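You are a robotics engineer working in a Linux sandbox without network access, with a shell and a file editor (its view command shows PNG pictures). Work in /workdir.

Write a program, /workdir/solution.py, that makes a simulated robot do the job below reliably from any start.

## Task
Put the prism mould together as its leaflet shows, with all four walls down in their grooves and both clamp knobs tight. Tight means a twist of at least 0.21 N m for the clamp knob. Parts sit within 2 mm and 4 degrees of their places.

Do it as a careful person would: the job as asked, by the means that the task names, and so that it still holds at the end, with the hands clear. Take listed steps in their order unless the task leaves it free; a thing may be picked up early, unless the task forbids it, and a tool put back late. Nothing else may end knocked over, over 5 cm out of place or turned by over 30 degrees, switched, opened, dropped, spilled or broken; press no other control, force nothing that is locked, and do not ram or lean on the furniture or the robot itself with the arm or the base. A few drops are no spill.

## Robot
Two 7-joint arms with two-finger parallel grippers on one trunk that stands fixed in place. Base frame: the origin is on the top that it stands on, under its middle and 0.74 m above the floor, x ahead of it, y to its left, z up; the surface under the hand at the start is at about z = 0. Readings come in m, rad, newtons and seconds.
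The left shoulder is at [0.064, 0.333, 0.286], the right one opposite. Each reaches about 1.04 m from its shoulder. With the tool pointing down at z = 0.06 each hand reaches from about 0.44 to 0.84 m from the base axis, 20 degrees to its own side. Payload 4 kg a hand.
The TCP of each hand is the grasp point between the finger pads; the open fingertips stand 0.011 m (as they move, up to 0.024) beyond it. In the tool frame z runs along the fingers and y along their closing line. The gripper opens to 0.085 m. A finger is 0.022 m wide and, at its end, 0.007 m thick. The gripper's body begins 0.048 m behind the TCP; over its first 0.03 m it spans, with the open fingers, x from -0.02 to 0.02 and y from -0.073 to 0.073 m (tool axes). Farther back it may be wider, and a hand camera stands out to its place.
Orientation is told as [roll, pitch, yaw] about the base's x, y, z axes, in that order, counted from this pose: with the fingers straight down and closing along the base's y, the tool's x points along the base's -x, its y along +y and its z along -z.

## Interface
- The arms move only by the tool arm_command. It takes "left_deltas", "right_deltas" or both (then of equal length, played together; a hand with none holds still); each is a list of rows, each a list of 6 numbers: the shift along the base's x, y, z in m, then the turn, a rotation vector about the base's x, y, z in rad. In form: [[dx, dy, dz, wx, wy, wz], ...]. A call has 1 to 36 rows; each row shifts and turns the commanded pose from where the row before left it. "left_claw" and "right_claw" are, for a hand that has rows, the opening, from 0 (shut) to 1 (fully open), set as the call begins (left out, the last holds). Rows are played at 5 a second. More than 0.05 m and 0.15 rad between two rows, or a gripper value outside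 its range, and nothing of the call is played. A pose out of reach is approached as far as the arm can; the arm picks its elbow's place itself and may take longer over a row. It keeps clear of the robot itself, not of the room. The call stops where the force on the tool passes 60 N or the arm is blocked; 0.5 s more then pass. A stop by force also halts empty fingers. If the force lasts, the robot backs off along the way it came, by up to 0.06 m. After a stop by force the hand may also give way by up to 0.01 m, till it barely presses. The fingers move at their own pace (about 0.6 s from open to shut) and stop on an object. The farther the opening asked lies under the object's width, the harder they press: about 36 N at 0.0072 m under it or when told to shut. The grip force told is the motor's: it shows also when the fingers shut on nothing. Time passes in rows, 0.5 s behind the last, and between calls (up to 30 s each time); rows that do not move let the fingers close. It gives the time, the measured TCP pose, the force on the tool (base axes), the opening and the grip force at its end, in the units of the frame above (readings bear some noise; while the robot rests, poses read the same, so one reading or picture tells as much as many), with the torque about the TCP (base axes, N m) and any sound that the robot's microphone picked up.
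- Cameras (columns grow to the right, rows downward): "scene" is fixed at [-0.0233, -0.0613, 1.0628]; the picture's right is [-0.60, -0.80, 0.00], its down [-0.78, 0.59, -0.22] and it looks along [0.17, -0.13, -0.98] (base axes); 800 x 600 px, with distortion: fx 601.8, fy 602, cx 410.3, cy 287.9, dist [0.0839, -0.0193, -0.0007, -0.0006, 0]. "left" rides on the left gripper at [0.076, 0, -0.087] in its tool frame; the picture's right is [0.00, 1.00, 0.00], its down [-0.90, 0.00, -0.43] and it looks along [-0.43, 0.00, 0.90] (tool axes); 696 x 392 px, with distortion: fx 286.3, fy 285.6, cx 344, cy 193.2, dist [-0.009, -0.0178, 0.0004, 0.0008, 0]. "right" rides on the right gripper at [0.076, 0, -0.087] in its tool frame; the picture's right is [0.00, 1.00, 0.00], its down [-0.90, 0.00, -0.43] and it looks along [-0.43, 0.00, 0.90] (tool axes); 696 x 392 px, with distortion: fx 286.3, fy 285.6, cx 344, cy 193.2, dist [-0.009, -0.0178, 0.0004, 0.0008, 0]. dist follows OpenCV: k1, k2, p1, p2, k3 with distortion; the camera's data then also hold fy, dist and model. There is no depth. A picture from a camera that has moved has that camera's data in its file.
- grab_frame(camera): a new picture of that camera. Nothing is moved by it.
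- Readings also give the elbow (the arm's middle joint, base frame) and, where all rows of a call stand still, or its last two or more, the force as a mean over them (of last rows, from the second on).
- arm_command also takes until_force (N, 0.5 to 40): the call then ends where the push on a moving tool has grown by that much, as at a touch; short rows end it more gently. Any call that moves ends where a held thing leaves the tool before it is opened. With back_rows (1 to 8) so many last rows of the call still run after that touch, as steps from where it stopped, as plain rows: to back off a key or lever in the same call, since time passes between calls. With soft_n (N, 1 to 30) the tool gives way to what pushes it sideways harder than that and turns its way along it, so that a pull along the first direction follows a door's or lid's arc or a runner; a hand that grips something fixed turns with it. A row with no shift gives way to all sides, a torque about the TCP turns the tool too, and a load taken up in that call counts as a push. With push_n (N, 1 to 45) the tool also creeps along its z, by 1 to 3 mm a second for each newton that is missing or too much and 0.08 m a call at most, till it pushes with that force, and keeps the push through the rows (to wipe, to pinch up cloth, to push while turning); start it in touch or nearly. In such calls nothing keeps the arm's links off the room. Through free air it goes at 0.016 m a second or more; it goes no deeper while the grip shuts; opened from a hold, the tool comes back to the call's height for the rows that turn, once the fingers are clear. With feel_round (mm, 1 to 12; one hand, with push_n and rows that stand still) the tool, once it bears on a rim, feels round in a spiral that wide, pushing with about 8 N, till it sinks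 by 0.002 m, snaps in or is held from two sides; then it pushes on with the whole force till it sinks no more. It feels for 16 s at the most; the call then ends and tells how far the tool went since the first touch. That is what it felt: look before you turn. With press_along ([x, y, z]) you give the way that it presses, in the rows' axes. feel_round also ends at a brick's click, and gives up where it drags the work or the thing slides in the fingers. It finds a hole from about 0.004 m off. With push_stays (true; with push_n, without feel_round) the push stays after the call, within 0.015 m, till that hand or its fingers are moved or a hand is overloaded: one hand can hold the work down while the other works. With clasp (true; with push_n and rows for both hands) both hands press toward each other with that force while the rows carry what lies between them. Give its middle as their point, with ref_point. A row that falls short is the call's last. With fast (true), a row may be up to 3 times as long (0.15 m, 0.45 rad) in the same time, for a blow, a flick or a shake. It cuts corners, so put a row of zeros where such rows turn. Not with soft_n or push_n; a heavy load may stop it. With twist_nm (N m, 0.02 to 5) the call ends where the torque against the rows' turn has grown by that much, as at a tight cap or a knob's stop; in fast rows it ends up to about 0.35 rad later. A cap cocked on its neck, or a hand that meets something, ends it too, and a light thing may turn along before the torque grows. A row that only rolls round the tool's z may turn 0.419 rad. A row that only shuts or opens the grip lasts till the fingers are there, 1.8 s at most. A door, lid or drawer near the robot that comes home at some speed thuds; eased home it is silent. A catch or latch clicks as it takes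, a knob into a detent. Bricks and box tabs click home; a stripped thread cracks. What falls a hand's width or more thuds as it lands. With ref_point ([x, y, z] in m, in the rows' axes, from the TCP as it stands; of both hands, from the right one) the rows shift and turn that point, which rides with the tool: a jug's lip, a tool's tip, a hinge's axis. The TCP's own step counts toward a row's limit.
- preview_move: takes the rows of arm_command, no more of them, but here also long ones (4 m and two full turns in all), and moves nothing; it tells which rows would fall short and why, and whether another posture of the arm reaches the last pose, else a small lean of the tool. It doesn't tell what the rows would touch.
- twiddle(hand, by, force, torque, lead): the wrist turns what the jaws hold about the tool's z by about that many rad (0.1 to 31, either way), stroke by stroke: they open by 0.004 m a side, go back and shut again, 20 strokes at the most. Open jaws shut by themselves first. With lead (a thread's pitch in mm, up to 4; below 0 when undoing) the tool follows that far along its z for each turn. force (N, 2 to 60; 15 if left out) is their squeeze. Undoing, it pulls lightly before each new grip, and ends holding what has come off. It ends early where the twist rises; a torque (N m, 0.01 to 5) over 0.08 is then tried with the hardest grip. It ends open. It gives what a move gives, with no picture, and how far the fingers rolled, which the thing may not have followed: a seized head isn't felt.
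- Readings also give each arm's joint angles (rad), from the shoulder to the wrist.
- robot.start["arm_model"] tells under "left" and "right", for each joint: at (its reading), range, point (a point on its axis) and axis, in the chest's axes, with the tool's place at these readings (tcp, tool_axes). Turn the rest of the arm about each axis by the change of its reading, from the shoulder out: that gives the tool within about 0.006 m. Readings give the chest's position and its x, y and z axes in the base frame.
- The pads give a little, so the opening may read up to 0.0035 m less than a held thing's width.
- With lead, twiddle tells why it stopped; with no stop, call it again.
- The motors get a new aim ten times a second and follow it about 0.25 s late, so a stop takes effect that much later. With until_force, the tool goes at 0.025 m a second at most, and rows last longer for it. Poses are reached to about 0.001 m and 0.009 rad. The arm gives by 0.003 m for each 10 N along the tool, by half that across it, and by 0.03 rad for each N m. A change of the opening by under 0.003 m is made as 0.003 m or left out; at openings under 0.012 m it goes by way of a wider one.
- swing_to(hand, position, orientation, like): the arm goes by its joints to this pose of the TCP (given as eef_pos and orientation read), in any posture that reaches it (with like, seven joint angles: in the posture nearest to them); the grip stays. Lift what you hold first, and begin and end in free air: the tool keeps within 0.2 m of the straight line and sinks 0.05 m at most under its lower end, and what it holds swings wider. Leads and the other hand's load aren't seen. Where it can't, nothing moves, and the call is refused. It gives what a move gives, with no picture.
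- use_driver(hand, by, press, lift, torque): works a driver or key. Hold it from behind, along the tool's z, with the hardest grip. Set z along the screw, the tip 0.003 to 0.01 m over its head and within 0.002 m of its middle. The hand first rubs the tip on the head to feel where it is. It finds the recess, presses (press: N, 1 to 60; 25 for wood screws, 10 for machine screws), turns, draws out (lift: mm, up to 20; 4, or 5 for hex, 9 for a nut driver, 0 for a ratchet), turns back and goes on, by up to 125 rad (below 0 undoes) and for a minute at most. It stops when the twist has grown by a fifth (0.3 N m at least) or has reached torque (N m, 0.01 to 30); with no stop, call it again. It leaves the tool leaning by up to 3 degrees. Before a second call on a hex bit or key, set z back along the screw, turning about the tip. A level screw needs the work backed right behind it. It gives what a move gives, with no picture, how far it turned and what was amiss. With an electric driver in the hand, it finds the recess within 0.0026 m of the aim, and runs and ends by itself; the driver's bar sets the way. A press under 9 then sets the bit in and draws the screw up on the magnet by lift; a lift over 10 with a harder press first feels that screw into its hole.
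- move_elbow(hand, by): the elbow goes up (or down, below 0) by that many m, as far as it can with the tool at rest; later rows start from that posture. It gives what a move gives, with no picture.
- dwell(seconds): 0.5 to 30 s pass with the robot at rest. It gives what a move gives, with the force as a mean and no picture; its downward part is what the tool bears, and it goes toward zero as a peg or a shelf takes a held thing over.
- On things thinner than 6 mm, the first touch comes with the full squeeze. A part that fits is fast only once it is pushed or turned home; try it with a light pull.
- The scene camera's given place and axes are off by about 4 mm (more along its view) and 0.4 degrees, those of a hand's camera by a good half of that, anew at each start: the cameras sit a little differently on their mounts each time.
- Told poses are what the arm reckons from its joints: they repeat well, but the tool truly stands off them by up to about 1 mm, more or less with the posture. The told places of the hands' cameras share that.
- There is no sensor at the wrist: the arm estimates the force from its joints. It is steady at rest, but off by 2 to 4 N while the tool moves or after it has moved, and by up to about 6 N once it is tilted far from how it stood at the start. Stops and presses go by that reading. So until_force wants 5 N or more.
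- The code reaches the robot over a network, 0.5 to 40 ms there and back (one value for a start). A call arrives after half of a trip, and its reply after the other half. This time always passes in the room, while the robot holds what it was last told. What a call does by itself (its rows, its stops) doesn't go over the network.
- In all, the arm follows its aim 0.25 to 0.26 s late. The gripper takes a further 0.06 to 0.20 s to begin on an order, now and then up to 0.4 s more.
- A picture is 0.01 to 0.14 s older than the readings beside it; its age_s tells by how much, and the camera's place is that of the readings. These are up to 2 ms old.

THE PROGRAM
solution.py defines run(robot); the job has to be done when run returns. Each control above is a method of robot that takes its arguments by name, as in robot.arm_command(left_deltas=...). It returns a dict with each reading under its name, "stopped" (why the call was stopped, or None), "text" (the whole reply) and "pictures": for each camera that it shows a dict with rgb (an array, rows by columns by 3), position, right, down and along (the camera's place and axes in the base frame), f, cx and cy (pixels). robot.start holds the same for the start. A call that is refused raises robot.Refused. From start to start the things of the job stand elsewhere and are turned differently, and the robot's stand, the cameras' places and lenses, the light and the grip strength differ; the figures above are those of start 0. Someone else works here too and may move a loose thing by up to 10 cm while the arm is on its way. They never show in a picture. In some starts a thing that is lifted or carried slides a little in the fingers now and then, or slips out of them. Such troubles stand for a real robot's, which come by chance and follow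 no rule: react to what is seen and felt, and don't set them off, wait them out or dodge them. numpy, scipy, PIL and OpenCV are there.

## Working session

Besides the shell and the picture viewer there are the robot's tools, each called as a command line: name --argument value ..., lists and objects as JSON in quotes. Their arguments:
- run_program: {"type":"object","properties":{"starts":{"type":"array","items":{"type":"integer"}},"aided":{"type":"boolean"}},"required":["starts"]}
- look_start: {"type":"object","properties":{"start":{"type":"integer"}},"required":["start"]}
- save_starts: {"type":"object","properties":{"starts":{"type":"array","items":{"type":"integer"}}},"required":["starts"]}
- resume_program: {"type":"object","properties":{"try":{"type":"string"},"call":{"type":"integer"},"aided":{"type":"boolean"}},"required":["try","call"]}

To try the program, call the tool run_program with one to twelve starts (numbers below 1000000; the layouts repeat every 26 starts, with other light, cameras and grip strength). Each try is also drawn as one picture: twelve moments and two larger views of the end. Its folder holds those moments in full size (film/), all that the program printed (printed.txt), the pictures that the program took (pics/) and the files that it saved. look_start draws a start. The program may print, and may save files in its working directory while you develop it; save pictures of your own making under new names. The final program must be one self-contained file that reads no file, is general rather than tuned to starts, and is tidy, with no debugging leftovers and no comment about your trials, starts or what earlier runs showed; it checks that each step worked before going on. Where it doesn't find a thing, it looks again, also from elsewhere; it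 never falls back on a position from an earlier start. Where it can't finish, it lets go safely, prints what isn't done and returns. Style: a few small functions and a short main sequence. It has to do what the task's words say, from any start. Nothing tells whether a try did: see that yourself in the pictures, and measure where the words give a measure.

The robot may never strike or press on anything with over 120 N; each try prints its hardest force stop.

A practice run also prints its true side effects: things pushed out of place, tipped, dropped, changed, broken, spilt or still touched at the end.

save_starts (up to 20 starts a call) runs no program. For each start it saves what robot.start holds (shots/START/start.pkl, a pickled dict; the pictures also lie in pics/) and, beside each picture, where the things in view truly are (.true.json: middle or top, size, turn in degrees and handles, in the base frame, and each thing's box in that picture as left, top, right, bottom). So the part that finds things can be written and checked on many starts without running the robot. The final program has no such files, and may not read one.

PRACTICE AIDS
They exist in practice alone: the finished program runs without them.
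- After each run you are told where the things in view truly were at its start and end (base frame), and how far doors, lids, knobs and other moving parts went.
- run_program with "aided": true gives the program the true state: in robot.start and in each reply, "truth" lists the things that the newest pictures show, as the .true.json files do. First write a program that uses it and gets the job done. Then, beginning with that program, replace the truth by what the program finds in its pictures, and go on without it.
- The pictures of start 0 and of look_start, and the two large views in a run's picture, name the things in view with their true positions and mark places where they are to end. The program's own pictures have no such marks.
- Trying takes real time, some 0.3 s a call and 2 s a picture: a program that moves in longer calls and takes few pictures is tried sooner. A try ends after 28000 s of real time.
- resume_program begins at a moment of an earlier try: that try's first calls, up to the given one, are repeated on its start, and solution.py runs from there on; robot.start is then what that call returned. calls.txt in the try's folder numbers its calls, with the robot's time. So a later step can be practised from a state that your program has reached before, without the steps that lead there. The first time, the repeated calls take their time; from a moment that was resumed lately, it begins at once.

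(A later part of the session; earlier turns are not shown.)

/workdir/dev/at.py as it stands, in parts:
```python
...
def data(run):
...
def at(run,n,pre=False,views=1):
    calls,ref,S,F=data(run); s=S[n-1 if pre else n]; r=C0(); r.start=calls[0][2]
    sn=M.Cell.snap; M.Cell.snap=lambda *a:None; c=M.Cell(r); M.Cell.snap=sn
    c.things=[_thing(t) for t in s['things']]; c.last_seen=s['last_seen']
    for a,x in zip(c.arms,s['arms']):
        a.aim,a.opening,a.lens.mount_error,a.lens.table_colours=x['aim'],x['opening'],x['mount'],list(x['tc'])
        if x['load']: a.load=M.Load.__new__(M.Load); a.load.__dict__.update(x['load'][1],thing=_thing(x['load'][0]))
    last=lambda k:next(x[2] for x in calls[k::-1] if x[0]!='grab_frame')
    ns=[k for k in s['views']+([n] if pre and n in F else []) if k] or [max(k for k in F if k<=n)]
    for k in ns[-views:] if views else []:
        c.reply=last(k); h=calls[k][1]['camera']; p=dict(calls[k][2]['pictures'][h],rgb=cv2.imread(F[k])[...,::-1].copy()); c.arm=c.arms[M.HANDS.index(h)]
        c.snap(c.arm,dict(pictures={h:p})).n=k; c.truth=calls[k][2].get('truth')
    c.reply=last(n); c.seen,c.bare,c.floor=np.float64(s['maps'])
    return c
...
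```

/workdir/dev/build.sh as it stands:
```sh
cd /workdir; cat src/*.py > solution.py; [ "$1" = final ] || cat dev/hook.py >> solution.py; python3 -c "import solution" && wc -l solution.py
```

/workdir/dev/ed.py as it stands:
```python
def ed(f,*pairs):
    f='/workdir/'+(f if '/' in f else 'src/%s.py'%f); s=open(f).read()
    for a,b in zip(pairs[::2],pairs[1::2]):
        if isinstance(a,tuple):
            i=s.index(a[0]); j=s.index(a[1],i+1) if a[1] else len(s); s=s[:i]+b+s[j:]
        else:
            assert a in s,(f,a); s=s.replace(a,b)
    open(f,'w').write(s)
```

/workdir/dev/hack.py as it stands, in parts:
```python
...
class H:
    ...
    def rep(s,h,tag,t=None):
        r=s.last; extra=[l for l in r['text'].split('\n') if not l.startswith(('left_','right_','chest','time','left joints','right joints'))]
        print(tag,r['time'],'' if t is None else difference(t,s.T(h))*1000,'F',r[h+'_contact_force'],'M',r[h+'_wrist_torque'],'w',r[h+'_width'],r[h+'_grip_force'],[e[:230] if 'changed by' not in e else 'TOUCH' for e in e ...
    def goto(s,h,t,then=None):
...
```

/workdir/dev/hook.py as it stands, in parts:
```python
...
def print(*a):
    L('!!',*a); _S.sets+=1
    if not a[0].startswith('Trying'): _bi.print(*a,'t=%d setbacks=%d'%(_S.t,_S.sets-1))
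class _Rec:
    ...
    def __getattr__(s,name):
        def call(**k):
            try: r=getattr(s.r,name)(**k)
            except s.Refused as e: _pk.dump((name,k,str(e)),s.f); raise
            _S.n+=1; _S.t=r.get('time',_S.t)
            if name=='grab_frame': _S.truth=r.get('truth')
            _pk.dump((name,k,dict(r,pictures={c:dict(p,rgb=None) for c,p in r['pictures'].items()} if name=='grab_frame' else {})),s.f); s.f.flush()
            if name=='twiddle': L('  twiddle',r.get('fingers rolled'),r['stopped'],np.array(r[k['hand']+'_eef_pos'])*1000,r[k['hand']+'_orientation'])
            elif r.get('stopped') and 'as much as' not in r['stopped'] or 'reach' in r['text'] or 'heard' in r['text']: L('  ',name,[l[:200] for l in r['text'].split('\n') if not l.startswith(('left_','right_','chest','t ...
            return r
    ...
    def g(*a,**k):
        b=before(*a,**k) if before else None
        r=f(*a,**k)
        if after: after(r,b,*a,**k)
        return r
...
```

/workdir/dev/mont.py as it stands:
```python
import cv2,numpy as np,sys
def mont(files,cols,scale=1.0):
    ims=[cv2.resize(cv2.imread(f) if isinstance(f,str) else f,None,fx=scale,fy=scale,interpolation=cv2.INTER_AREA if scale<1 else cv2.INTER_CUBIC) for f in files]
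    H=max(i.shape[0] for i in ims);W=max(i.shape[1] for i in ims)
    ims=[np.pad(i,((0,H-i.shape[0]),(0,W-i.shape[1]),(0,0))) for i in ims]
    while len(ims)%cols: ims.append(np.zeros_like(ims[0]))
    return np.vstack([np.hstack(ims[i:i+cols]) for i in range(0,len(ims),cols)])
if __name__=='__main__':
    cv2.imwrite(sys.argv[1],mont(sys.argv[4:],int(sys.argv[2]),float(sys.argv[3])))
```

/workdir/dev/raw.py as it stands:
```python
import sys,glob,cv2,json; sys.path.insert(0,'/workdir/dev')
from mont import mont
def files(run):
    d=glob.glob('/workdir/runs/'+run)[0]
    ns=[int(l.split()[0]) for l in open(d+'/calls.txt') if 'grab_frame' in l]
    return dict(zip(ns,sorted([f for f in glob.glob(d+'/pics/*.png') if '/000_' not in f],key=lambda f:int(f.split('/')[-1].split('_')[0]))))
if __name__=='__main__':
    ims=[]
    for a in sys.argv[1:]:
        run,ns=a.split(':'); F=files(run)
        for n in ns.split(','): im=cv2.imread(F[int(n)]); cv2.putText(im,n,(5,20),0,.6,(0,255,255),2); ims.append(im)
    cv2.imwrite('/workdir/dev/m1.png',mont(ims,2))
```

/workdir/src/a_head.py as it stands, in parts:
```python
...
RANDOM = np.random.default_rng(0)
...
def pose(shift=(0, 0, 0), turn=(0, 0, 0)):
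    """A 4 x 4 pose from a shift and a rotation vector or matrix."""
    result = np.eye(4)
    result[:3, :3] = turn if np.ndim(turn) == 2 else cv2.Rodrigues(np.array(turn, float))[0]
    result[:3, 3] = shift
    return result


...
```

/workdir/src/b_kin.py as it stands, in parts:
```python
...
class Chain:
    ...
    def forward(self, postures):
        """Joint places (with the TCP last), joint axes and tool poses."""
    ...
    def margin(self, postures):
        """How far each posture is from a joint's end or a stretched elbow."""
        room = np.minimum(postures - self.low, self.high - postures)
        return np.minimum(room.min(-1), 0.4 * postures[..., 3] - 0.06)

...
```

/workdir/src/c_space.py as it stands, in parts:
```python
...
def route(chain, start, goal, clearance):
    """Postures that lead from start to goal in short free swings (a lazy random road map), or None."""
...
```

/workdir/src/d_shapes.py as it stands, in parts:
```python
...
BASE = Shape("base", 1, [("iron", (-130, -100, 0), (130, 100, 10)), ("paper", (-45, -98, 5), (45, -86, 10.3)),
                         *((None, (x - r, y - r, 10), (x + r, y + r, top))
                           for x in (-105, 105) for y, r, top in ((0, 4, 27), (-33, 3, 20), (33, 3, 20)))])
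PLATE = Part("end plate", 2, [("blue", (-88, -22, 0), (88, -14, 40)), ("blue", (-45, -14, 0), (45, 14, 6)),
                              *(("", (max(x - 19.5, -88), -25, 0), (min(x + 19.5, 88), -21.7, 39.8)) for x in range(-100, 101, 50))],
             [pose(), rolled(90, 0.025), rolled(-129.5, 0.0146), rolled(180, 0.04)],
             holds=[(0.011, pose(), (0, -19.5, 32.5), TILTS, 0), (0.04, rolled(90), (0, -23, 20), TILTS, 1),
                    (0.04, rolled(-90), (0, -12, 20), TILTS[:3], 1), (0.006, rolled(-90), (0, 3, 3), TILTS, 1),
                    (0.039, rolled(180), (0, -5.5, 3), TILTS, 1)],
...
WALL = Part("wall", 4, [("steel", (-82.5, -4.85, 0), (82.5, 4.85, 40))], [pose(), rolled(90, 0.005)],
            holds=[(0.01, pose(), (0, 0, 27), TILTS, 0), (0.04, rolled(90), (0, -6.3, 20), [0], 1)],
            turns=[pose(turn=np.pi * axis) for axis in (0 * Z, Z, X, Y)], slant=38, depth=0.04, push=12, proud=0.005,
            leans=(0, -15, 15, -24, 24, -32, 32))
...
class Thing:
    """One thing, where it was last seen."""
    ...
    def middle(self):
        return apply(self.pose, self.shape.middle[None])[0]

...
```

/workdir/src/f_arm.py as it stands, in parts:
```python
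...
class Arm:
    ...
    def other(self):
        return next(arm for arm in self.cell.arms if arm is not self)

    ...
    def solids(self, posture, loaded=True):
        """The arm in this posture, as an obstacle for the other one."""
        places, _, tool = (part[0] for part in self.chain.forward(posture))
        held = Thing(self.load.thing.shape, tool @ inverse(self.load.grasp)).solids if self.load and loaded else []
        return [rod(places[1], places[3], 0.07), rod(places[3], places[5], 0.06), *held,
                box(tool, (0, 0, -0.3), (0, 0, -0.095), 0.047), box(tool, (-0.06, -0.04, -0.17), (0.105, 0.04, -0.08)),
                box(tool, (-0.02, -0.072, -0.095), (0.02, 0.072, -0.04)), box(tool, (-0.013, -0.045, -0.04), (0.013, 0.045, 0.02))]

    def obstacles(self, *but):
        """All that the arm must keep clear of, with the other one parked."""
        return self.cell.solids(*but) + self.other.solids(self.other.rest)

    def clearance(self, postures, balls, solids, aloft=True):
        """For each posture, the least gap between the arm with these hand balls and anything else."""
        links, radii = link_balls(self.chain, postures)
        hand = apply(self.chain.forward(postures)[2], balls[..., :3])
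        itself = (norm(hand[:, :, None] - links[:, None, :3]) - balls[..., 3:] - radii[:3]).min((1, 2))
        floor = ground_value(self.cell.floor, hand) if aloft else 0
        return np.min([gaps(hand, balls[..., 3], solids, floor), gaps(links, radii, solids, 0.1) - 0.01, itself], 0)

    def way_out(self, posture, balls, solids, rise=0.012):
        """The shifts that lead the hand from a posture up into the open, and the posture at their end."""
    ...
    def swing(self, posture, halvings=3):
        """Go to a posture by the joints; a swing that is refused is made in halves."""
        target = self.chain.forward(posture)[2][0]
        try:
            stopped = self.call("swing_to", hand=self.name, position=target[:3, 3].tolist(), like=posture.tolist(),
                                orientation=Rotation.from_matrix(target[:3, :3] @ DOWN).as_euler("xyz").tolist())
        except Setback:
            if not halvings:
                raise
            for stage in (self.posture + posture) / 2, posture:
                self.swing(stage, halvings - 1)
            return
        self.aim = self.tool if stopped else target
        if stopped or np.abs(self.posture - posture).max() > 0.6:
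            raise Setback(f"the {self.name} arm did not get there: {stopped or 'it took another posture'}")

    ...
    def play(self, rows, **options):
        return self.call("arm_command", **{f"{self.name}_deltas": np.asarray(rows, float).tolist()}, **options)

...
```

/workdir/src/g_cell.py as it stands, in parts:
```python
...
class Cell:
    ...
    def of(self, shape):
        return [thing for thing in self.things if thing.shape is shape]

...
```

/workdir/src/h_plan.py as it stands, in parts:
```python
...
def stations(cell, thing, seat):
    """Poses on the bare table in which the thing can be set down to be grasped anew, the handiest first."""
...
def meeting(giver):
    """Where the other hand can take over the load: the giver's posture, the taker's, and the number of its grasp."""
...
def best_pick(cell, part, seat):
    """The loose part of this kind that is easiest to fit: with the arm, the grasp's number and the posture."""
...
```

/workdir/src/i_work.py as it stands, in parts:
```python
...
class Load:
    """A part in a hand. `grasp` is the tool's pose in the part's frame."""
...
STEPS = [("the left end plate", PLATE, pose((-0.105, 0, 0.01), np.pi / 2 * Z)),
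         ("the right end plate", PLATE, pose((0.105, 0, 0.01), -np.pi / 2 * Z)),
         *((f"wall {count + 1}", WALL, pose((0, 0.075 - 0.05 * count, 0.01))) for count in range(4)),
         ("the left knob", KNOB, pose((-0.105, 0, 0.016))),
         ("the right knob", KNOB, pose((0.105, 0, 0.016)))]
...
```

```bash
cd /workdir/dev && export OMP_NUM_THREADS=1 && python3 - <<'E'
from ed import ed
ed('h_plan',('    return (0.08 / (arm','\n\ndef arm_holds'),'''    backward = np.maximum([np.abs(postures[:, 0]) - 1.4, -0.3 - postures[:, 1], -postures[:, 5]], 0)
    return (0.08 / (arm.chain.margin(postures) + 0.01) + postures ** 2 @ [0, 0, 0.5, 0, 0.15, 0, 0] + [3, 8, 3] @ backward
            + 0.15 * np.abs(postures - arm.posture).max(1))
''')
E
cat > t28.py <<'E'
"hand-over offline"
from at import *
c=at('020_start2',219); print([(t.shape.name,t.middle.round(2).tolist(),t.pose[2,:3].round(1).tolist(),t.fitted) for t in c.things if t.shape is WALL])
for a in c.arms: c.reply[a.name+'_joint angles']=a.rest
base=c.of(BASE)[0].pose
for part,rest in [(WALL,1),(WALL,1),(PLATE,1),(PLATE,1),(PLATE,2),(PLATE,3)]:
    keep=list(c.things); c.things=[t for t in c.things if t.shape not in(WALL,part)]
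    S=base@STEPS[0 if part is PLATE else 3][2]; th=Thing(part,pose((.45,.2,0),RANDOM.uniform(0,6)*Z)@part.rests[rest]); th.pose=next(stations(c,th,S))@part.rests[rest]; c.things.append(th); t0=time.time()
    try:
        arm,th,n,q=best_pick(c,part,S); g=part.grasps
        print(part.name,rest,th.middle,arm.name,g.uses[n],g.widths[n],q,round(time.time()-t0,1))
        c.things.remove(th); arm.load=Load(th,g.squared[n],g.widths[n],g.uses[n])
        for k in range(2):
            gv,tk,m=meeting(arm); T=arm.chain.forward(gv)[2][0]; T2=arm.other.chain.forward(tk)[2][0]
            sol=c.solids()+arm.solids(gv); sh,hov=arm.other.way_out(tk,g.hands[m],sol)
            w=route(arm.chain,arm.way_out(q,arm.balls,arm.obstacles())[1],gv,lambda p:arm.clearance(p,arm.balls,arm.obstacles()))
            w2=route(arm.other.chain,arm.other.rest,hov,lambda p:arm.other.clearance(p,g.hands[m],sol))
            print('   give',gv,T[:3,3],T[:3,2],'take',tk,T2[:3,2],g.uses[m],g.costs[m].round(1),np.round(sh,2).tolist(),w is not None and len(w),w2 is not None and len(w2),round(time.time()-t0,1))
    except Setback as e: print(part.name,rest,e)
    for a in c.arms: a.load=None
    c.things=keep
E
(timeout 400 python3 t16.py x 1 13 > o0.txt &  timeout 500 python3 t28.py; wait; cat o0.txt)
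```

```text
[('wall', [0.38, -0.12, 0.03], [0.0, 0.0, 1.0], np.True_), ('wall', [0.33, -0.12, 0.03], [0.0, 0.0, 1.0], np.True_), ('wall', [0.28, -0.12, 0.03], [0.0, 0.0, 1.0], np.True_), ('wall', [0.27, 0.23, 0.0], [-0.0, 1.0, 0.0], False)]
wall 1 [0.24 0.17 0.01] right pass 0.04 [ 1.23  0.82 -0.    1.6   0.    0.71  0.02] 0.4
   give [ 1.27  1.07 -0.    1.79  1.47  1.61  1.86] [ 0.48 -0.01  0.19] [ 0.92 -0.39  0.01] take [ 0.54  0.87 -0.77  1.04  0.73  1.56  0.77] [ 0.09  0.19 -0.98] fit 2.8 [[0.0, 0.0, 0.09]] 2 3 15.3
   give [ 0.05  0.87  0.    2.24 -1.25  1.37  1.54] [ 0.28 -0.03  0.18] [-0.35  0.91 -0.21] take [ 0.69  0.32  0.    1.93 -0.39  0.85 -0.78] [-0.12 -0.27 -0.96] fit 2.8 [[0.0, 0.0, 0.01], [-0.01, 0.03, 0.09]] 2 2 28.4
wall 1 [0.2  0.17 0.01] right pass 0.04 [ 1.26  0.81 -0.    1.64  0.    0.69  0.92] 0.5
   give [-0.34  0.95 -0.    1.65 -1.01  1.6  -2.04] [ 0.49 -0.2   0.18] [-0.17  0.95 -0.25] take [0.98 0.66 0.   1.34 0.12 0.83 1.9 ] [ 0.25 -0.21 -0.95] fit 2.8 [[0.0, 0.0, 0.01], [0.0, 0.03, 0.09]] 3 2 13.2
   give [ 0.57  0.93 -0.    1.75 -2.27  1.04 -1.93] [0.54 0.22 0.19] [ 0.25  0.95 -0.2 ] take [ 0.    0.34  0.    1.83 -0.33  0.85 -2.69] [ 0.15 -0.24 -0.96] fit 2.8 [[0.0, 0.0, 0.01], [0.02, 0.03, 0.09]] 2 2 26.1
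end plate 1 [0.23 0.2  0.02] right pass 0.006 [ 1.23  0.83 -0.    1.5   0.    0.81 -1.5 ] 0.1
   give [ 1.37  1.   -0.    1.87  0.86  1.71  1.77] [ 0.33 -0.15  0.2 ] [ 0.61 -0.79 -0.04] take [ 0.86  0.75  0.    1.   -0.21  1.45 -1.48] [-0.19 -0.09 -0.98] fit 2.8 [[0.0, 0.0, 0.01], [0.03, 0.01, 0.09]] 2 2 2.1
   give [-0.35  1.02 -0.    1.83 -0.72  1.7   1.38] [ 0.33 -0.21  0.18] [-0.48  0.87 -0.09] take [1.3  0.66 0.   1.24 0.24 1.21 1.24] [ 0.23  0.02 -0.97] fit 2.8 [[0.0, 0.0, 0.09]] 3 2 4.3
end plate 1 [0.22 0.2  0.02] right pass 0.006 [ 1.23  0.85 -0.    1.48  0.    0.82 -1.17] 0.1
   give [ 1.38  0.84 -0.    1.85  1.75  1.05  2.05] [0.43 0.17 0.17] [ 0.91  0.19 -0.38] take [ 0.04  0.59  0.    1.52 -0.3   1.37 -1.74] [-0.32 -0.28 -0.91] fit 2.8 [[0.0, 0.0, 0.01], [0.06, 0.03, 0.08]] 2 2 2.5
   give [ 1.34  1.03 -0.    1.81  1.36  1.57  1.87] [ 0.44 -0.02  0.18] [ 0.91 -0.42 -0.06] take [ 0.52  0.65  0.    1.23 -0.22  1.31 -1.6 ] [-0.14 -0.16 -0.98] fit 2.8 [[0.0, 0.0, 0.09]] 2 2 4.6
end plate 2 no end plate can be reached
end plate 3 [0.23 0.18 0.02] right pass 0.039 [ 1.23  0.79 -0.    1.57  0.    0.78  0.6 ] 0.1
end plate 3 the hands cannot meet
1 1 14 pL12>12 pL12>12 wL12>12 wL12>12 wL12>12 wR25>25(c1)~2 kR38>s44(c2) kL0>0 kR16>s14 kR13>s68 kL0>0
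13 13 25 pR12>12 pR12>12 wR12>12~2 wL12>12~2 wL12>12 wR50>s50(c3)~2 wR12>12 kR40>s60(c4)~2 kR0>0 kR19>s68(c2) kR0>0
```

```bash
cd /workdir/dev && export OMP_NUM_THREADS=1 && python3 - <<'E'
from ed import ed
ed('h_plan','frames[index[best]], grasps, grasps.uses != "pass", solids)','frames[index[best]], grasps, wanted, solids)',
'''    options = []
    for best in np.argsort(costs)[:40]:''','''    options, wanted = [], (grasps.uses != "pass") & (grasps.tools == grasps.squared).all((1, 2))
    for best in np.argsort(costs)[:40]:''')
E
timeout 500 python3 t28.py | cut -c1-50,150-260; sh build.sh
```

```text
[('wall', [0.38, -0.12, 0.03], [0.0, 0.0, 1.0], np.0, 0.0, 1.0], np.True_), ('wall', [0.27, 0.23, 0.0], [-0.0, 1.0, 0.0], False)]
wall 1 [0.24 0.17 0.01] right pass 0.04 [ 1.23  0.
   give [ 1.27  1.07 -0.    1.79  1.47  1.61  1.860.19 -0.98] fit 2.8 [[0.0, 0.0, 0.09]] 2 3 4.8
   give [-0.41  0.81  0.    2.24 -1.11  1.34  1.490.26 -0.94] fit 2.8 [[0.0, 0.0, 0.01], [0.0, 0.03, 0.09]] 2 2 9.4
wall 1 [0.2  0.17 0.01] right pass 0.04 [ 1.27  0.
   give [ 0.04  0.79 -0.    1.82 -1.26  1.41  1.040.33 -0.93] fit 2.8 [[0.0, 0.0, 0.01], [0.04, 0.06, 0.08]] 2 2 6.5
   give [ 1.14  0.92 -0.    2.04  2.09  1.42  1.73] fit 2.8 [[0.0, 0.0, 0.09]] 2 2 10.2
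end plate 1 [0.22 0.2  0.02] right pass 0.006 [ 1.
   give [ 0.56  0.91 -0.    2.22 -2.05  1.45  1.562 -0.97] fit 2.8 [[0.0, 0.0, 0.01], [-0.03, 0.01, 0.09]] 3 2 2.5
   give [-0.64  0.74 -0.    2.18 -0.76  1.32  1.41.9 ] fit 2.8 [[0.0, 0.0, 0.01], [0.0, 0.07, 0.08]] 2 2 4.6
end plate 1 [0.22 0.16 0.02] right pass 0.006 [ 1.
   give [ 1.44  0.94 -0.    1.84  1.24  1.5  -1.22.96] fit 2.8 [[0.0, 0.0, 0.01], [0.03, 0.0, 0.09]] 2 2 2.5
   give [-0.01  0.81 -0.    1.72 -0.53  1.74 -1.880.36 -0.92] fit 2.8 [[0.0, 0.0, 0.01], [-0.03, 0.01, 0.09]] 2 2 4.6
end plate 2 no end plate can be reached
end plate 3 [0.21 0.18 0.02] right pass 0.039 [ 1.
end plate 3 the hands cannot meet
1545 solution.py
```

run_program --starts '[104,105,107,108,110,111,116,117,120,122,126,128]' --aided true

```text
start 104: the program ran to its end; ended at 1069 s after 387 calls; force stops 0; side effects: none; picture: runs/022_start104/film.png
truly, at the start (base frame, m): grooved end plate middle [0.249, -0.346, 0.02], turned 94.0 degrees; grooved end plate middle [0.141, -0.672, 0.02], turned -80.0 degrees; mould wall middle [0.228, -0.011, 0.02], turned 1.0 degrees; mould wall middle [0.37, 0.069, 0.02], turned 112.0 degrees; mould wall middle [0.236, 0.12, 0.02], turned -86.0 degrees; mould wall middle [0.148, 0.122, 0.02], turned 92.0 degrees; clamp knob middle [0.32, -0.427, 0.012], turned -8.0 degrees; prism mould base middle [0.255, -0.17, 0.014], turned -90.0 degrees; prism mould leaflet middle [0.568, -0.251, 0.133], turned -99.0 degrees; knob peg block middle [0.18, -0.459, 0.013], turned -85.0 degrees; mortar prism middle [0.6, 0.246, 0.02], turned -85.0 degrees
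truly, at the end (base frame, m): grooved end plate middle [0.256, -0.27, 0.03], turned -90.0 degrees; grooved end plate middle [0.256, -0.07, 0.03], turned 90.0 degrees; mould wall middle [0.181, -0.17, 0.03], turned -90.0 degrees; mould wall middle [0.331, -0.17, 0.03], turned 90.0 degrees; mould wall middle [0.281, -0.17, 0.03], turned -90.0 degrees; mould wall middle [0.231, -0.17, 0.03], turned 90.0 degrees; clamp knob middle [0.255, -0.065, 0.047], turned 97.0 degrees; clamp knob middle [0.255, -0.275, 0.047], turned 41.0 degrees
The mould is assembled and both knobs are tight. t=1068 setbacks=1

start 105: the program ran to its end; ended at 1272 s after 512 calls; force stops 0; side effects: none; picture: runs/022_start105/film.png
truly, at the start (base frame, m): grooved end plate middle [0.163, -0.085, 0.02], turned -140.0 degrees; grooved end plate middle [0.146, -0.16, 0.02], turned -137.0 degrees; mould wall middle [0.431, 0.363, 0.02], turned -154.0 degrees; mould wall middle [0.177, 0.381, 0.02], turned 101.0 degrees; mould wall middle [0.444, 0.28, 0.02], turned -125.0 degrees; mould wall middle [0.649, 0.214, 0.02], turned -22.0 degrees; clamp knob middle [0.034, 0.103, 0.012], turned 177.0 degrees; clamp knob middle [0.082, -0.231, 0.012], turned -34.0 degrees; prism mould leaflet middle [0.484, -0.04, 0.133], turned -133.0 degrees; prism mould base middle [0.272, 0.124, 0.014], turned -135.0 degrees
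truly, at the end (base frame, m): grooved end plate middle [0.202, 0.053, 0.03], turned -135.0 degrees; grooved end plate middle [0.343, 0.194, 0.03], turned 45.0 degrees; mould wall middle [0.289, 0.105, 0.03], turned -135.0 degrees; mould wall middle [0.22, 0.177, 0.03], turned -135.0 degrees; mould wall middle [0.325, 0.07, 0.03], turned -135.0 degrees; mould wall middle [0.254, 0.141, 0.03], turned 45.0 degrees; clamp knob middle [0.198, 0.049, 0.047], turned 94.0 degrees; clamp knob middle [0.347, 0.198, 0.047], turned -35.0 degrees
The mould is assembled and both knobs are tight. t=1271 setbacks=15

start 107: the program ran to its end; ended at 496 s after 288 calls; force stops 0; side effects: none; picture: runs/022_start107/film.png
truly, at the start (base frame, m): grooved end plate middle [0.253, -0.02, 0.02], turned 41.0 degrees; grooved end plate middle [0.061, 0.137, 0.02], turned -102.0 degrees; mould wall middle [0.263, 0.36, 0.02], turned -121.0 degrees; mould wall middle [0.494, 0.577, 0.02], turned -57.0 degrees; mould wall middle [0.489, 0.377, 0.02], turned -141.0 degrees; mould wall middle [0.329, 0.468, 0.02], turned 132.0 degrees; clamp knob middle [0.113, -0.137, 0.02], turned -164.0 degrees; clamp knob middle [0.186, -0.219, 0.012], turned -46.0 degrees; prism mould leaflet middle [0.605, 0.046, 0.133], turned -140.0 degrees; prism mould base middle [0.343, 0.194, 0.014], turned -135.0 degrees; knob peg block middle [0.152, -0.121, 0.013], turned -161.0 degrees
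truly, at the end (base frame, m): grooved end plate middle [0.413, 0.264, 0.03], turned 45.0 degrees; grooved end plate middle [0.061, 0.137, 0.02], turned -102.0 degrees; mould wall middle [0.263, 0.36, 0.02], turned -121.0 degrees; mould wall middle [0.494, 0.577, 0.02], turned -57.0 degrees; mould wall middle [0.489, 0.377, 0.02], turned -141.0 degrees; mould wall middle [0.329, 0.468, 0.02], turned 132.0 degrees; clamp knob middle [0.113, -0.137, 0.02], turned -164.0 degrees; clamp knob middle [0.186, -0.219, 0.012], turned -46.0 degrees
Not done: the left end plate, the right end plate, wall 1, wall 2, wall 3, wall 4, the left knob, the right knob. t=495 setbacks=13

start 108: the program ran to its end; ended at 1441 s after 563 calls; force stops 0; side effects: none; picture: runs/022_start108/film.png
truly, at the start (base frame, m): grooved end plate middle [0.371, -0.377, 0.02], turned 83.0 degrees; grooved end plate middle [0.431, -0.462, 0.02], turned 76.0 degrees; mould wall middle [0.124, -0.118, 0.02], turned -107.0 degrees; mould wall middle [0.299, 0.158, 0.02], turned 153.0 degrees; mould wall middle [0.33, 0.015, 0.02], turned -1.0 degrees; mould wall middle [0.447, 0.17, 0.02], turned 59.0 degrees; clamp knob middle [0.159, -0.288, 0.012], turned -104.0 degrees; clamp knob middle [0.167, -0.432, 0.012], turned 9.0 degrees; prism mould base middle [0.305, -0.17, 0.014], turned -90.0 degrees; knob peg block middle [0.305, -0.56, 0.013], turned -90.0 degrees; prism mould leaflet middle [0.64, -0.172, 0.133], turned -89.0 degrees; mortar prism middle [0.65, 0.246, 0.02], turned -85.0 degrees
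truly, at the end (base frame, m): grooved end plate middle [0.305, -0.27, 0.03], turned -90.0 degrees; grooved end plate middle [0.305, -0.07, 0.03], turned 90.0 degrees; mould wall middle [0.28, -0.17, 0.03], turned -90.0 degrees; mould wall middle [0.33, -0.17, 0.03], turned 90.0 degrees; mould wall middle [0.38, -0.17, 0.03], turned 90.0 degrees; mould wall middle [0.231, -0.169, 0.03], turned -90.0 degrees; clamp knob middle [0.305, -0.275, 0.047], turned 103.0 degrees; clamp knob middle [0.305, -0.065, 0.047], turned -133.0 degrees; knob peg block middle [0.305, -0.56, 0.013], turned -90.0 degrees
The mould is assembled and both knobs are tight. t=1441 setbacks=9

start 110: the program ran to its end; ended at 1129 s after 427 calls; force stops 0; side effects: none; picture: runs/022_start110/film.png
truly, at the start (base frame, m): grooved end plate middle [0.198, -0.393, 0.02], turned -90.0 degrees; grooved end plate middle [0.236, -0.503, 0.02], turned -72.0 degrees; mould wall middle [0.076, -0.146, 0.02], turned -166.0 degrees; mould wall middle [0.21, 0.028, 0.02], turned -111.0 degrees; mould wall middle [0.31, 0.108, 0.02], turned 84.0 degrees; mould wall middle [0.426, 0.051, 0.02], turned 83.0 degrees; clamp knob middle [0.362, -0.707, 0.012], turned -37.0 degrees; clamp knob middle [0.399, -0.687, 0.012], turned 54.0 degrees; prism mould base middle [0.305, -0.22, 0.014], turned -90.0 degrees; prism mould leaflet middle [0.608, -0.195, 0.133], turned -94.0 degrees; knob peg block middle [0.311, -0.651, 0.013], turned -101.0 degrees; mortar prism middle [0.65, 0.196, 0.02], turned -85.0 degrees
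truly, at the end (base frame, m): grooved end plate middle [0.305, -0.32, 0.03], turned -90.0 degrees; grooved end plate middle [0.305, -0.12, 0.03], turned 90.0 degrees; mould wall middle [0.38, -0.221, 0.03], turned -90.0 degrees; mould wall middle [0.28, -0.22, 0.03], turned -90.0 degrees; mould wall middle [0.231, -0.22, 0.03], turned 90.0 degrees; mould wall middle [0.33, -0.221, 0.03], turned 90.0 degrees; clamp knob middle [0.305, -0.325, 0.047], turned 94.0 degrees; clamp knob middle [0.305, -0.115, 0.047], turned 95.0 degrees; knob peg block middle [0.311, -0.651, 0.013], turned -101.0 degrees
The mould is assembled and both knobs are tight. t=1128 setbacks=2

start 111: the program ran to its end; ended at 1167 s after 443 calls; force stops 0; side effects: none; picture: runs/022_start111/film.png
truly, at the start (base frame, m): grooved end plate middle [0.44, -0.448, 0.02], turned 10.0 degrees; grooved end plate middle [0.254, -0.361, 0.02], turned -9.0 degrees; mould wall middle [0.149, -0.073, 0.02], turned -68.0 degrees; mould wall middle [0.375, 0.09, 0.02], turned 6.0 degrees; mould wall middle [0.41, 0.178, 0.02], turned -178.0 degrees; mould wall middle [0.199, 0.114, 0.02], turned -85.0 degrees; clamp knob middle [0.309, -0.595, 0.012], turned -108.0 degrees; clamp knob middle [0.146, -0.316, 0.012], turned -138.0 degrees; prism mould leaflet middle [0.608, -0.076, 0.133], turned -95.0 degrees; mortar prism middle [0.65, 0.296, 0.02], turned -85.0 degrees; prism mould base middle [0.305, -0.12, 0.014], turned -90.0 degrees; knob peg block middle [0.239, -0.545, 0.013], turned -76.0 degrees; mortar prism middle [0.65, 0.358, 0.02], turned -92.0 degrees
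truly, at the end (base frame, m): grooved end plate middle [0.305, -0.02, 0.03], turned 90.0 degrees; grooved end plate middle [0.305, -0.22, 0.03], turned -90.0 degrees; mould wall middle [0.23, -0.12, 0.03], turned -90.0 degrees; mould wall middle [0.38, -0.12, 0.03], turned -90.0 degrees; mould wall middle [0.28, -0.12, 0.03], turned 90.0 degrees; mould wall middle [0.33, -0.12, 0.03], turned -90.0 degrees; clamp knob middle [0.305, -0.225, 0.047], turned 97.0 degrees; clamp knob middle [0.305, -0.015, 0.047], turned 141.0 degrees; knob peg block middle [0.239, -0.545, 0.013], turned -76.0 degrees
The mould is assembled and both knobs are tight. t=1167 setbacks=4

start 116: the program ran to its end; ended at 1157 s after 520 calls; force stops 0; side effects: none; picture: runs/022_start116/film.png
truly, at the start (base frame, m): grooved end plate middle [0.371, -0.213, 0.02], turned 2.0 degrees; grooved end plate middle [0.21, -0.475, 0.02], turned -76.0 degrees; mould wall middle [0.021, 0.222, 0.02], turned 10.0 degrees; mould wall middle [0.154, 0.417, 0.02], turned -177.0 degrees; mould wall middle [0.395, 0.074, 0.02], turned 83.0 degrees; mould wall middle [0.349, 0.316, 0.02], turned 56.0 degrees; clamp knob middle [0.104, -0.154, 0.012], turned 105.0 degrees; clamp knob middle [0.211, -0.25, 0.012], turned -161.0 degrees; prism mould leaflet middle [0.526, -0.013, 0.133], turned -90.0 degrees; prism mould base middle [0.255, 0.03, 0.014], turned -90.0 degrees; knob peg block middle [0.255, -0.36, 0.013], turned -90.0 degrees; mortar prism middle [0.6, 0.446, 0.02], turned -85.0 degrees
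truly, at the end (base frame, m): grooved end plate middle [0.255, 0.129, 0.03], turned 90.0 degrees; grooved end plate middle [0.255, -0.07, 0.03], turned -90.0 degrees; mould wall middle [0.28, 0.029, 0.03], turned -90.0 degrees; mould wall middle [0.18, 0.03, 0.03], turned 90.0 degrees; mould wall middle [0.33, 0.031, 0.03], turned 90.0 degrees; mould wall middle [0.23, 0.03, 0.03], turned -90.0 degrees; clamp knob middle [0.48, -0.341, 0.031], turned 145.0 degrees; clamp knob middle [0.255, 0.135, 0.047], turned 51.0 degrees
Not done: the right knob. t=1157 setbacks=13

start 117: the program ran to its end; ended at 1245 s after 468 calls; force stops 0; side effects: none; picture: runs/022_start117/film.png
truly, at the start (base frame, m): grooved end plate middle [0.261, -0.378, 0.02], turned -158.0 degrees; grooved end plate middle [0.456, -0.212, 0.02], turned -54.0 degrees; mould wall middle [0.157, -0.181, 0.02], turned 138.0 degrees; mould wall middle [-0.104, -0.024, 0.02], turned 129.0 degrees; mould wall middle [0.054, -0.23, 0.02], turned 133.0 degrees; mould wall middle [0.147, 0.285, 0.02], turned 27.0 degrees; clamp knob middle [0.614, -0.348, 0.012], turned -168.0 degrees; clamp knob middle [0.484, -0.304, 0.012], turned -60.0 degrees; knob peg block middle [0.506, -0.357, 0.013], turned -45.0 degrees; prism mould leaflet middle [0.451, 0.138, 0.133], turned -39.0 degrees; prism mould base middle [0.23, -0.081, 0.014], turned -45.0 degrees
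truly, at the end (base frame, m): grooved end plate middle [0.3, -0.152, 0.03], turned -45.0 degrees; grooved end plate middle [0.16, -0.01, 0.03], turned 135.0 degrees; mould wall middle [0.213, -0.099, 0.03], turned 135.0 degrees; mould wall middle [0.177, -0.134, 0.03], turned -45.0 degrees; mould wall middle [0.248, -0.064, 0.03], turned 135.0 degrees; mould wall middle [0.283, -0.028, 0.03], turned -45.0 degrees; clamp knob middle [0.156, -0.007, 0.047], turned 146.0 degrees; clamp knob middle [0.304, -0.156, 0.047], turned 144.0 degrees; mortar prism middle [0.092, 0.544, 0.02], turned -42.0 degrees; mortar prism middle [0.136, 0.501, 0.02], turned -47.0 degrees; mortar prism middle [0.18, 0.457, 0.02], turned -40.0 degrees
The mould is assembled and both knobs are tight. t=1245 setbacks=4

start 120: the program ran to its end; ended at 1145 s after 442 calls; force stops 0; side effects: none; picture: runs/022_start120/film.png
truly, at the start (base frame, m): grooved end plate middle [0.229, 0.008, 0.02], turned -149.0 degrees; grooved end plate middle [0.177, -0.064, 0.02], turned -129.0 degrees; mould wall middle [0.443, 0.339, 0.02], turned -30.0 degrees; mould wall middle [0.213, 0.409, 0.02], turned 61.0 degrees; mould wall middle [0.443, 0.472, 0.02], turned -76.0 degrees; mould wall middle [0.609, 0.308, 0.02], turned -73.0 degrees; clamp knob middle [0.044, -0.145, 0.012], turned 77.0 degrees; clamp knob middle [0.113, 0.135, 0.012], turned 166.0 degrees; prism mould leaflet middle [0.576, -0.041, 0.133], turned -141.0 degrees; prism mould base middle [0.343, 0.194, 0.014], turned -135.0 degrees; knob peg block middle [0.136, -0.173, 0.013], turned -138.0 degrees
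truly, at the end (base frame, m): grooved end plate middle [0.414, 0.265, 0.03], turned 45.0 degrees; grooved end plate middle [0.273, 0.124, 0.03], turned -135.0 degrees; mould wall middle [0.397, 0.141, 0.03], turned -135.0 degrees; mould wall middle [0.29, 0.247, 0.03], turned 45.0 degrees; mould wall middle [0.326, 0.212, 0.03], turned -135.0 degrees; mould wall middle [0.362, 0.177, 0.03], turned 45.0 degrees; clamp knob middle [0.269, 0.12, 0.047], turned 90.0 degrees; clamp knob middle [0.417, 0.269, 0.047], turned -176.0 degrees
The mould is assembled and both knobs are tight. t=1144 setbacks=4

start 122: the program ran to its end; ended at 1357 s after 680 calls; force stops 0; side effects: none; picture: runs/022_start122/film.png
truly, at the start (base frame, m): grooved end plate middle [0.273, -0.488, 0.02], turned 119.0 degrees; grooved end plate middle [0.398, -0.394, 0.02], turned 3.0 degrees; mould wall middle [0.018, -0.087, 0.02], turned 10.0 degrees; mould wall middle [0.188, 0.006, 0.02], turned -77.0 degrees; mould wall middle [0.405, -0.195, 0.02], turned -79.0 degrees; mould wall middle [0.386, 0.049, 0.02], turned -34.0 degrees; clamp knob middle [0.256, -0.745, 0.012], turned -130.0 degrees; clamp knob middle [0.402, -0.623, 0.012], turned 5.0 degrees; knob peg block middle [0.255, -0.66, 0.013], turned -90.0 degrees; prism mould leaflet middle [0.545, -0.304, 0.133], turned -89.0 degrees; mortar prism middle [0.6, 0.146, 0.02], turned -85.0 degrees; mortar prism middle [0.6, 0.208, 0.02], turned -92.0 degrees; mortar prism middle [0.6, 0.27, 0.02], turned -87.0 degrees
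truly, at the end (base frame, m): grooved end plate middle [0.255, -0.37, 0.03], turned -90.0 degrees; grooved end plate middle [0.255, -0.17, 0.03], turned 90.0 degrees; mould wall middle [0.23, -0.271, 0.03], turned -90.0 degrees; mould wall middle [0.18, -0.271, 0.03], turned 90.0 degrees; mould wall middle [0.33, -0.271, 0.03], turned -90.0 degrees; mould wall middle [0.28, -0.271, 0.03], turned 90.0 degrees; clamp knob middle [0.255, -0.165, 0.047], turned 97.0 degrees; clamp knob middle [0.255, -0.375, 0.051], turned 157.0 degrees; knob peg block middle [0.255, -0.66, 0.013], turned -90.0 degrees
Not done: the right knob. t=1356 setbacks=18

start 126: the program ran to its end; ended at 126 s after 68 calls; force stops 1, the hardest at 75 N; side effects: none; picture: runs/022_start126/film.png
truly, at the start (base frame, m): grooved end plate middle [0.047, -0.209, 0.02], turned -103.0 degrees; grooved end plate middle [0.224, 0.066, 0.02], turned 169.0 degrees; mould wall middle [0.71, -0.121, 0.02], turned -12.0 degrees; mould wall middle [0.861, -0.126, 0.02], turned 100.0 degrees; mould wall middle [0.72, 0.192, 0.02], turned 116.0 degrees; mould wall middle [0.741, 0.046, 0.02], turned 155.0 degrees; clamp knob middle [0.296, -0.08, 0.012], turned -87.0 degrees; clamp knob middle [0.209, -0.103, 0.012], turned -108.0 degrees; prism mould leaflet middle [0.58, -0.31, 0.133], turned 170.0 degrees; prism mould base middle [0.48, -0.005, 0.014], turned 180.0 degrees
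truly, at the end (base frame, m): grooved end plate middle [0.047, -0.209, 0.02], turned -103.0 degrees; grooved end plate middle [0.224, 0.066, 0.02], turned 169.0 degrees; mould wall middle [0.71, -0.121, 0.02], turned -12.0 degrees; mould wall middle [0.861, -0.126, 0.02], turned 100.0 degrees; mould wall middle [0.72, 0.192, 0.02], turned 116.0 degrees; mould wall middle [0.741, 0.046, 0.02], turned 155.0 degrees; clamp knob middle [0.296, -0.08, 0.012], turned -87.0 degrees; clamp knob middle [0.209, -0.103, 0.012], turned -108.0 degrees
Stopping: the right arm did not get there: stopped (right hand): the force on the tool passed its limit at 75 N (the readings are from after the stop); the commanded pose is now the measured one. t=118 setbacks=0
Not done: the left end plate, the right end plate, wall 1, wall 2, wall 3, wall 4, the left knob, the right knob. t=125 setbacks=1

start 128: the program ran to its end; ended at 1131 s after 633 calls; force stops 0; side effects: none; picture: runs/022_start128/film.png
truly, at the start (base frame, m): grooved end plate middle [0.29, -0.438, 0.02], turned 89.0 degrees; grooved end plate middle [0.352, -0.555, 0.02], turned -117.0 degrees; mould wall middle [0.409, 0.073, 0.02], turned 27.0 degrees; mould wall middle [0.217, -0.002, 0.02], turned 135.0 degrees; mould wall middle [0.073, 0.08, 0.02], turned 94.0 degrees; mould wall middle [0.035, -0.15, 0.02], turned -91.0 degrees; clamp knob middle [0.315, -0.737, 0.012], turned -105.0 degrees; clamp knob middle [0.189, -0.522, 0.012], turned -147.0 degrees; prism mould leaflet middle [0.503, -0.234, 0.133], turned -87.0 degrees; prism mould base middle [0.255, -0.27, 0.014], turned -90.0 degrees; knob peg block middle [0.221, -0.707, 0.013], turned -96.0 degrees; mortar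 prism middle [0.6, 0.146, 0.02], turned -85.0 degrees
truly, at the end (base frame, m): grooved end plate middle [0.255, -0.17, 0.03], turned 89.0 degrees; grooved end plate middle [0.256, -0.37, 0.03], turned -90.0 degrees; mould wall middle [0.331, -0.27, 0.03], turned 90.0 degrees; mould wall middle [0.281, -0.27, 0.03], turned -90.0 degrees; mould wall middle [0.231, -0.269, 0.03], turned -90.0 degrees; mould wall middle [0.182, -0.274, 0.05], turned -91.0 degrees; clamp knob middle [0.315, -0.737, 0.012], turned -105.0 degrees; clamp knob middle [0.189, -0.522, 0.012], turned -147.0 degrees; knob peg block middle [0.221, -0.707, 0.013], turned -96.0 degrees
Not done: wall 4, the left knob, the right knob. t=1131 setbacks=22
```

```bash
cd /workdir/dev && ./sb 022; grep -h cpu ../runs/022_*/log.txt | grep -v detect | tr '\n' ';'
```

```text
== 022_start104
250 clamp knob lies otherwise than was thought. |387 The mould is assembled and both knobs are tight.
== 022_start105
240 right arm was stopped: it fell short. |254 wall did not go in. |263 right arm was stopped: it fell short. |281 wall does not sit in its place. |286 wall lies otherwise than was thought. |402 there is no place for clamp knob. x10 |512 The mould is assembled and both knobs are tight.
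== 022_start107
90 left arm was stopped: stopped in row 3 (left hand): held thing left tool |113 left arm did not get there: stopped (left hand): held thing left tool |160 right arm was stopped: it fell short. x11 |288 Not done: left end plate, right end plate, wall 1
== 022_start108
95 end plate is not where it was. |207 wall did not go in. x6 |324 left arm was stopped: stopped in row 4 (left hand): held thing left tool |381 clamp knob lies otherwise than was thought. |563 The mould is assembled and both knobs are tight.
== 022_start110
281 right arm was stopped: stopped in row 4 (right hand): held thing left tool |292 clamp knob lies otherwise than was thought. |427 The mould is assembled and both knobs are tight.
== 022_start111
118 left hand met something on its way. |124 end plate is not where it was. |166 left arm was stopped: stopped in row 3 (left hand): held thing left tool |329 right arm was stopped: stopped in row 3 (right hand): held thing left tool |442 The mould is assembled and both knobs are tight.
== 022_start116
327 clamp knob lies otherwise than was thought. x13 |520 Not done: right knob.
== 022_start117
222 wall does not sit in its place. |231 wall lies otherwise than was thought. |275 right hand met something on its way. x2 |468 The mould is assembled and both knobs are tight.
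== 022_start120
113 left arm was stopped: stopped in row 5 (left hand): held thing left tool |134 left arm was stopped: stopped in row 3 (left hand): held thing left tool |235 left arm was stopped: stopped in row 5 (left hand): held thing left tool |262 wall has shifted. |442 The mould is assembled and both knobs are tight.
== 022_start122
152 wall did not go in. |211 left arm was stopped: stopped in row 5 (left hand): held thing left tool |244 wall did not go in. |277 right arm was stopped: stopped in row 5 (right hand): held thing left tool |291 wall is not where it was. |438 right arm was stopped: stopped in row 3 (right hand): held thing left tool |487 clamp knob did not screw down. x12 |680 Not done: right knob.
== 022_start126
63 Stopping: right arm did not get there: stopped (right hand): force on tool passed its lim |68 Not done: left end plate, right end plate, wall 1
== 022_start128
219 wall did not go in. x13 |503 there is no place for wall. x2 |545 wall did not go in. |556 wall has shifted. |571 wall did not go in. x5 |633 Not done: wall 4, left knob, right knob.
387  1069 cpu 60.895277012;512  1272 cpu 86.393173668;288   496 cpu 53.45801408;563  1441 cpu 103.813828673;427  1129 cpu 76.201080087;442  1167 cpu 79.024519303;520  1157 cpu 103.830932095;468  1245 cpu 96.550756772;442  1145 cpu 73.210930255;680  1356 cpu 86.80145422; 68   126 cpu 10.877756319;633  1131 cpu 89.979821025;
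```

```bash
cd /workdir/dev && export OMP_NUM_THREADS=1 && cat > cl.py <<'E'
"cl.py RUN from to: calls"
from at import *
run=sys.argv[1]; calls,ref,S,F=data(run)
for k in range(int(sys.argv[2]),min(int(sys.argv[3])+1,len(calls))):
    n,a,r=calls[k]
    if n=='dwell': continue
    if n=='grab_frame': print(k,'pic',a['camera']); continue
    h=a.get('hand') or ('left' if 'left_deltas' in a else 'right'); s=''
    if n=='swing_to': s='like %s got %s'%(np.array(a['like']),np.array(r[h+'_joint angles']))
    if n=='arm_command': d=np.array(a[h+'_deltas']); s='%dx %s %s'%(len(d),(d.sum(0)*1000).round().astype(int),{q:(round(v,2) if isinstance(v,float) else v) for q,v in a.items() if 'deltas' not in q})
    print(' '.join(map(str,(k,'t%.0f'%r['time'],h[0],n[:5],s,'->',(np.array(r[h+'_eef_pos'])*1000).round(1),'w%.1f'%(r[h+'_width']*1000),'F',np.array(r[h+'_contact_force']).round(),(r['stopped'] or '')[-200:].replace('the force on the tool changed by as much as was asked','TOUCH').split(';')[0][:70]))).replace('  ',' ').replace('  ',' ').replace('[ ','['))
    for x in ref.get(k,[]): print('   refused',x[2][:80])
E
python3 cl.py 022_start126 44 68; ./lg 022_start126 0 70 zzz
```

```text
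44 t79 l swing like [0.05 -1.01 -1.21 1.21 -0.46 1.58 0.63] got [0.06 -1. -1.23 1.21 -0.45 1.58 0.63] -> [-193.4 -62. 426.6] w85.3 F [0. -1. 1.] 
45 t80 l swing like [0.09 -1.38 -0.76 1.42 -0.65 1.9 0.63] got [0.16 -1.3 -0.91 1.42 -0.56 1.81 0.52] -> [-176.2 52.2 373.5] w85.3 F [-2. -1. 0.] 
46 t83 l swing like [0.37 -0.81 -0.4 1.61 -0.34 1.72 1.22] got [0.41 -0.8 -0.42 1.61 -0.32 1.71 1.18] -> [29.5 132.2 509.7] w85.3 F [-2. -1. 2.] 
47 t86 l swing like [0.65 -0.24 -0.05 1.79 -0.03 1.55 1.8 ] got [0.64 -0.24 -0.05 1.79 -0.03 1.55 1.79] -> [227.6 175.5 391. ] w85.3 F [0. -0. 3.] 
48 t89 l swing like [0.66 0.71 0. 1.43 -0.02 1. 2.1 ] got [0.66 0.71 -0.01 1.43 -0.01 1.01 2.1 ] -> [481.1 -5.4 125. ] w85.3 F [-0. -1. 2.] 
50 pic left
51 t95 l arm_c 21x [0 0 0 28 18 2100] {} -> [481.1 -5.8 125. ] w85.3 F [-0. -1. 2.] 
53 pic left
54 t101 l arm_c 21x [0 0 0 28 18 2100] {} -> [481. -6.3 125.2] w85.3 F [-0. -1. 1.] 
56 pic left
57 t104 l swing like [0.53 0.65 0.68 1.44 -0.6 1.3 -1.41] got [0.53 0.64 0.67 1.44 -0.59 1.3 -1.41] -> [555.1 196. 200. ] w85.3 F [-1. -1. 2.] 
58 t107 l swing like [-0.12 0.4 0.33 1.42 -0.4 1.36 -1.29] got [-0.12 0.4 0.33 1.43 -0.4 1.35 -1.29] -> [534.7 410.3 302.1] w85.3 F [-1. -2. -0.] 
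59 t109 l swing like [-0.71 0.22 0.16 1.49 -0.2 1.38 -1.4 ] got [-0.69 0.22 0.19 1.49 -0.21 1.38 -1.38] -> [381.7 612.6 348. ] w85.3 F [-0. 1. 1.] 
60 t111 l swing like [-1.3 0.05 0. 1.55 0. 1.4 -1.5 ] got [-1.16 0.04 0.15 1.55 -0.01 1.4 -1.49] -> [162.4 694.7 391.4] w85.3 F [-0. -1. 0.] 
61 t114 r swing like [-0.51 0.02 0.05 1.7 -0. 1.36 1.77] got [-0.74 0.03 -0.19 1.7 0.01 1.36 1.75] -> [348.4 -508.2 349.2] w85.3 F [-0. 1. 1.] 
62 t117 r swing like [0.06 0.36 0.02 1.57 -0.02 1.18 1.93] got [0.04 0.37 -0.01 1.57 0. 1.18 1.92] -> [510.3 -306.3 256.3] w85.3 F [-1. -2. -1.] 
63 t118 r swing like [0.63 0.71 -0. 1.44 -0.03 1. 2.1 ] got [0.21 0.46 -0. 1.45 -0.01 1.22 2.03] -> [537.8 -225.8 250.1] w86.0 F [-1. -2. 3.] stopped (right hand): the force on the tool passed its limit at 75 N (
64 t119 l swing like [-1.3 0.05 0. 1.55 0. 1.4 -1.49] got [-1.16 0.04 0.15 1.55 -0.01 1.4 -1.48] -> [162.7 694.6 391. ] w85.3 F [-1. -2. 1.] 
65 t121 r swing like [-0.07 0.35 0.02 1.52 -0.01 1.31 1.93] got [-0.08 0.35 0.01 1.52 -0.01 1.3 1.93] -> [492.6 -364.1 277.3] w85.3 F [0. 2. -1.] 
66 t124 r swing like [-1.3 0.05 0. 1.55 0. 1.4 1.5 ] got [-1.22 0.05 0.09 1.55 -0. 1.4 1.51] -> [162.1 -694.5 390.4] w85.3 F [1. 2. 0.] 
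67 t125 l swing like [-1.3 0.05 0. 1.55 0. 1.4 -1.48] got [-1.16 0.04 0.15 1.55 -0.01 1.4 -1.47] -> [162.3 694.8 390.6] w85.3 F [-0. -2. 1.] 
68 t126 r swing like [-1.3 0.05 0. 1.55 0. 1.4 1.5 ] got [-1.22 0.05 0.09 1.55 -0. 1.4 1.51] -> [162.4 -694.5 390.5] w85.3 F [1. 2. 0.] 
 41 68 detect ['leaflet', 'base'] 10 cpu 3.9
 41 68 found base 0.85 [479.66 -6.83 5.15] [-0. 0. 1.]
 41 68 found leaflet 0.62 [789.96 -326.03 133.41] [0. 0.88 0.47]
 56 102 calibrated left [-0.53 -0.27 -2.31 -4.9 -1.17 -0.06] base at [480.2 -5.4 5.1] yaw 179.9 tilt 0.0 | err [0.2 -0.4 -8.8] yaw 180.0 tilt 0
 63 118 swing_to ['stops so far: 1, the hardest at 75 N', 'stopped (right hand): the force on the tool passed its limit at 75 N (the readings are from after the stop); the commanded pose is now the me
 63 118 !! Stopping: the right arm did not get there: stopped (right hand): the force on the tool passed its limit at 75 N (the readings are from after the stop); the commanded pose is now the measure
 68 126 !! Not done: the left end plate, the right end plate, wall 1, wall 2, wall 3, wall 4, the left knob, the right knob.
 68 126 cpu 10.877756319
```

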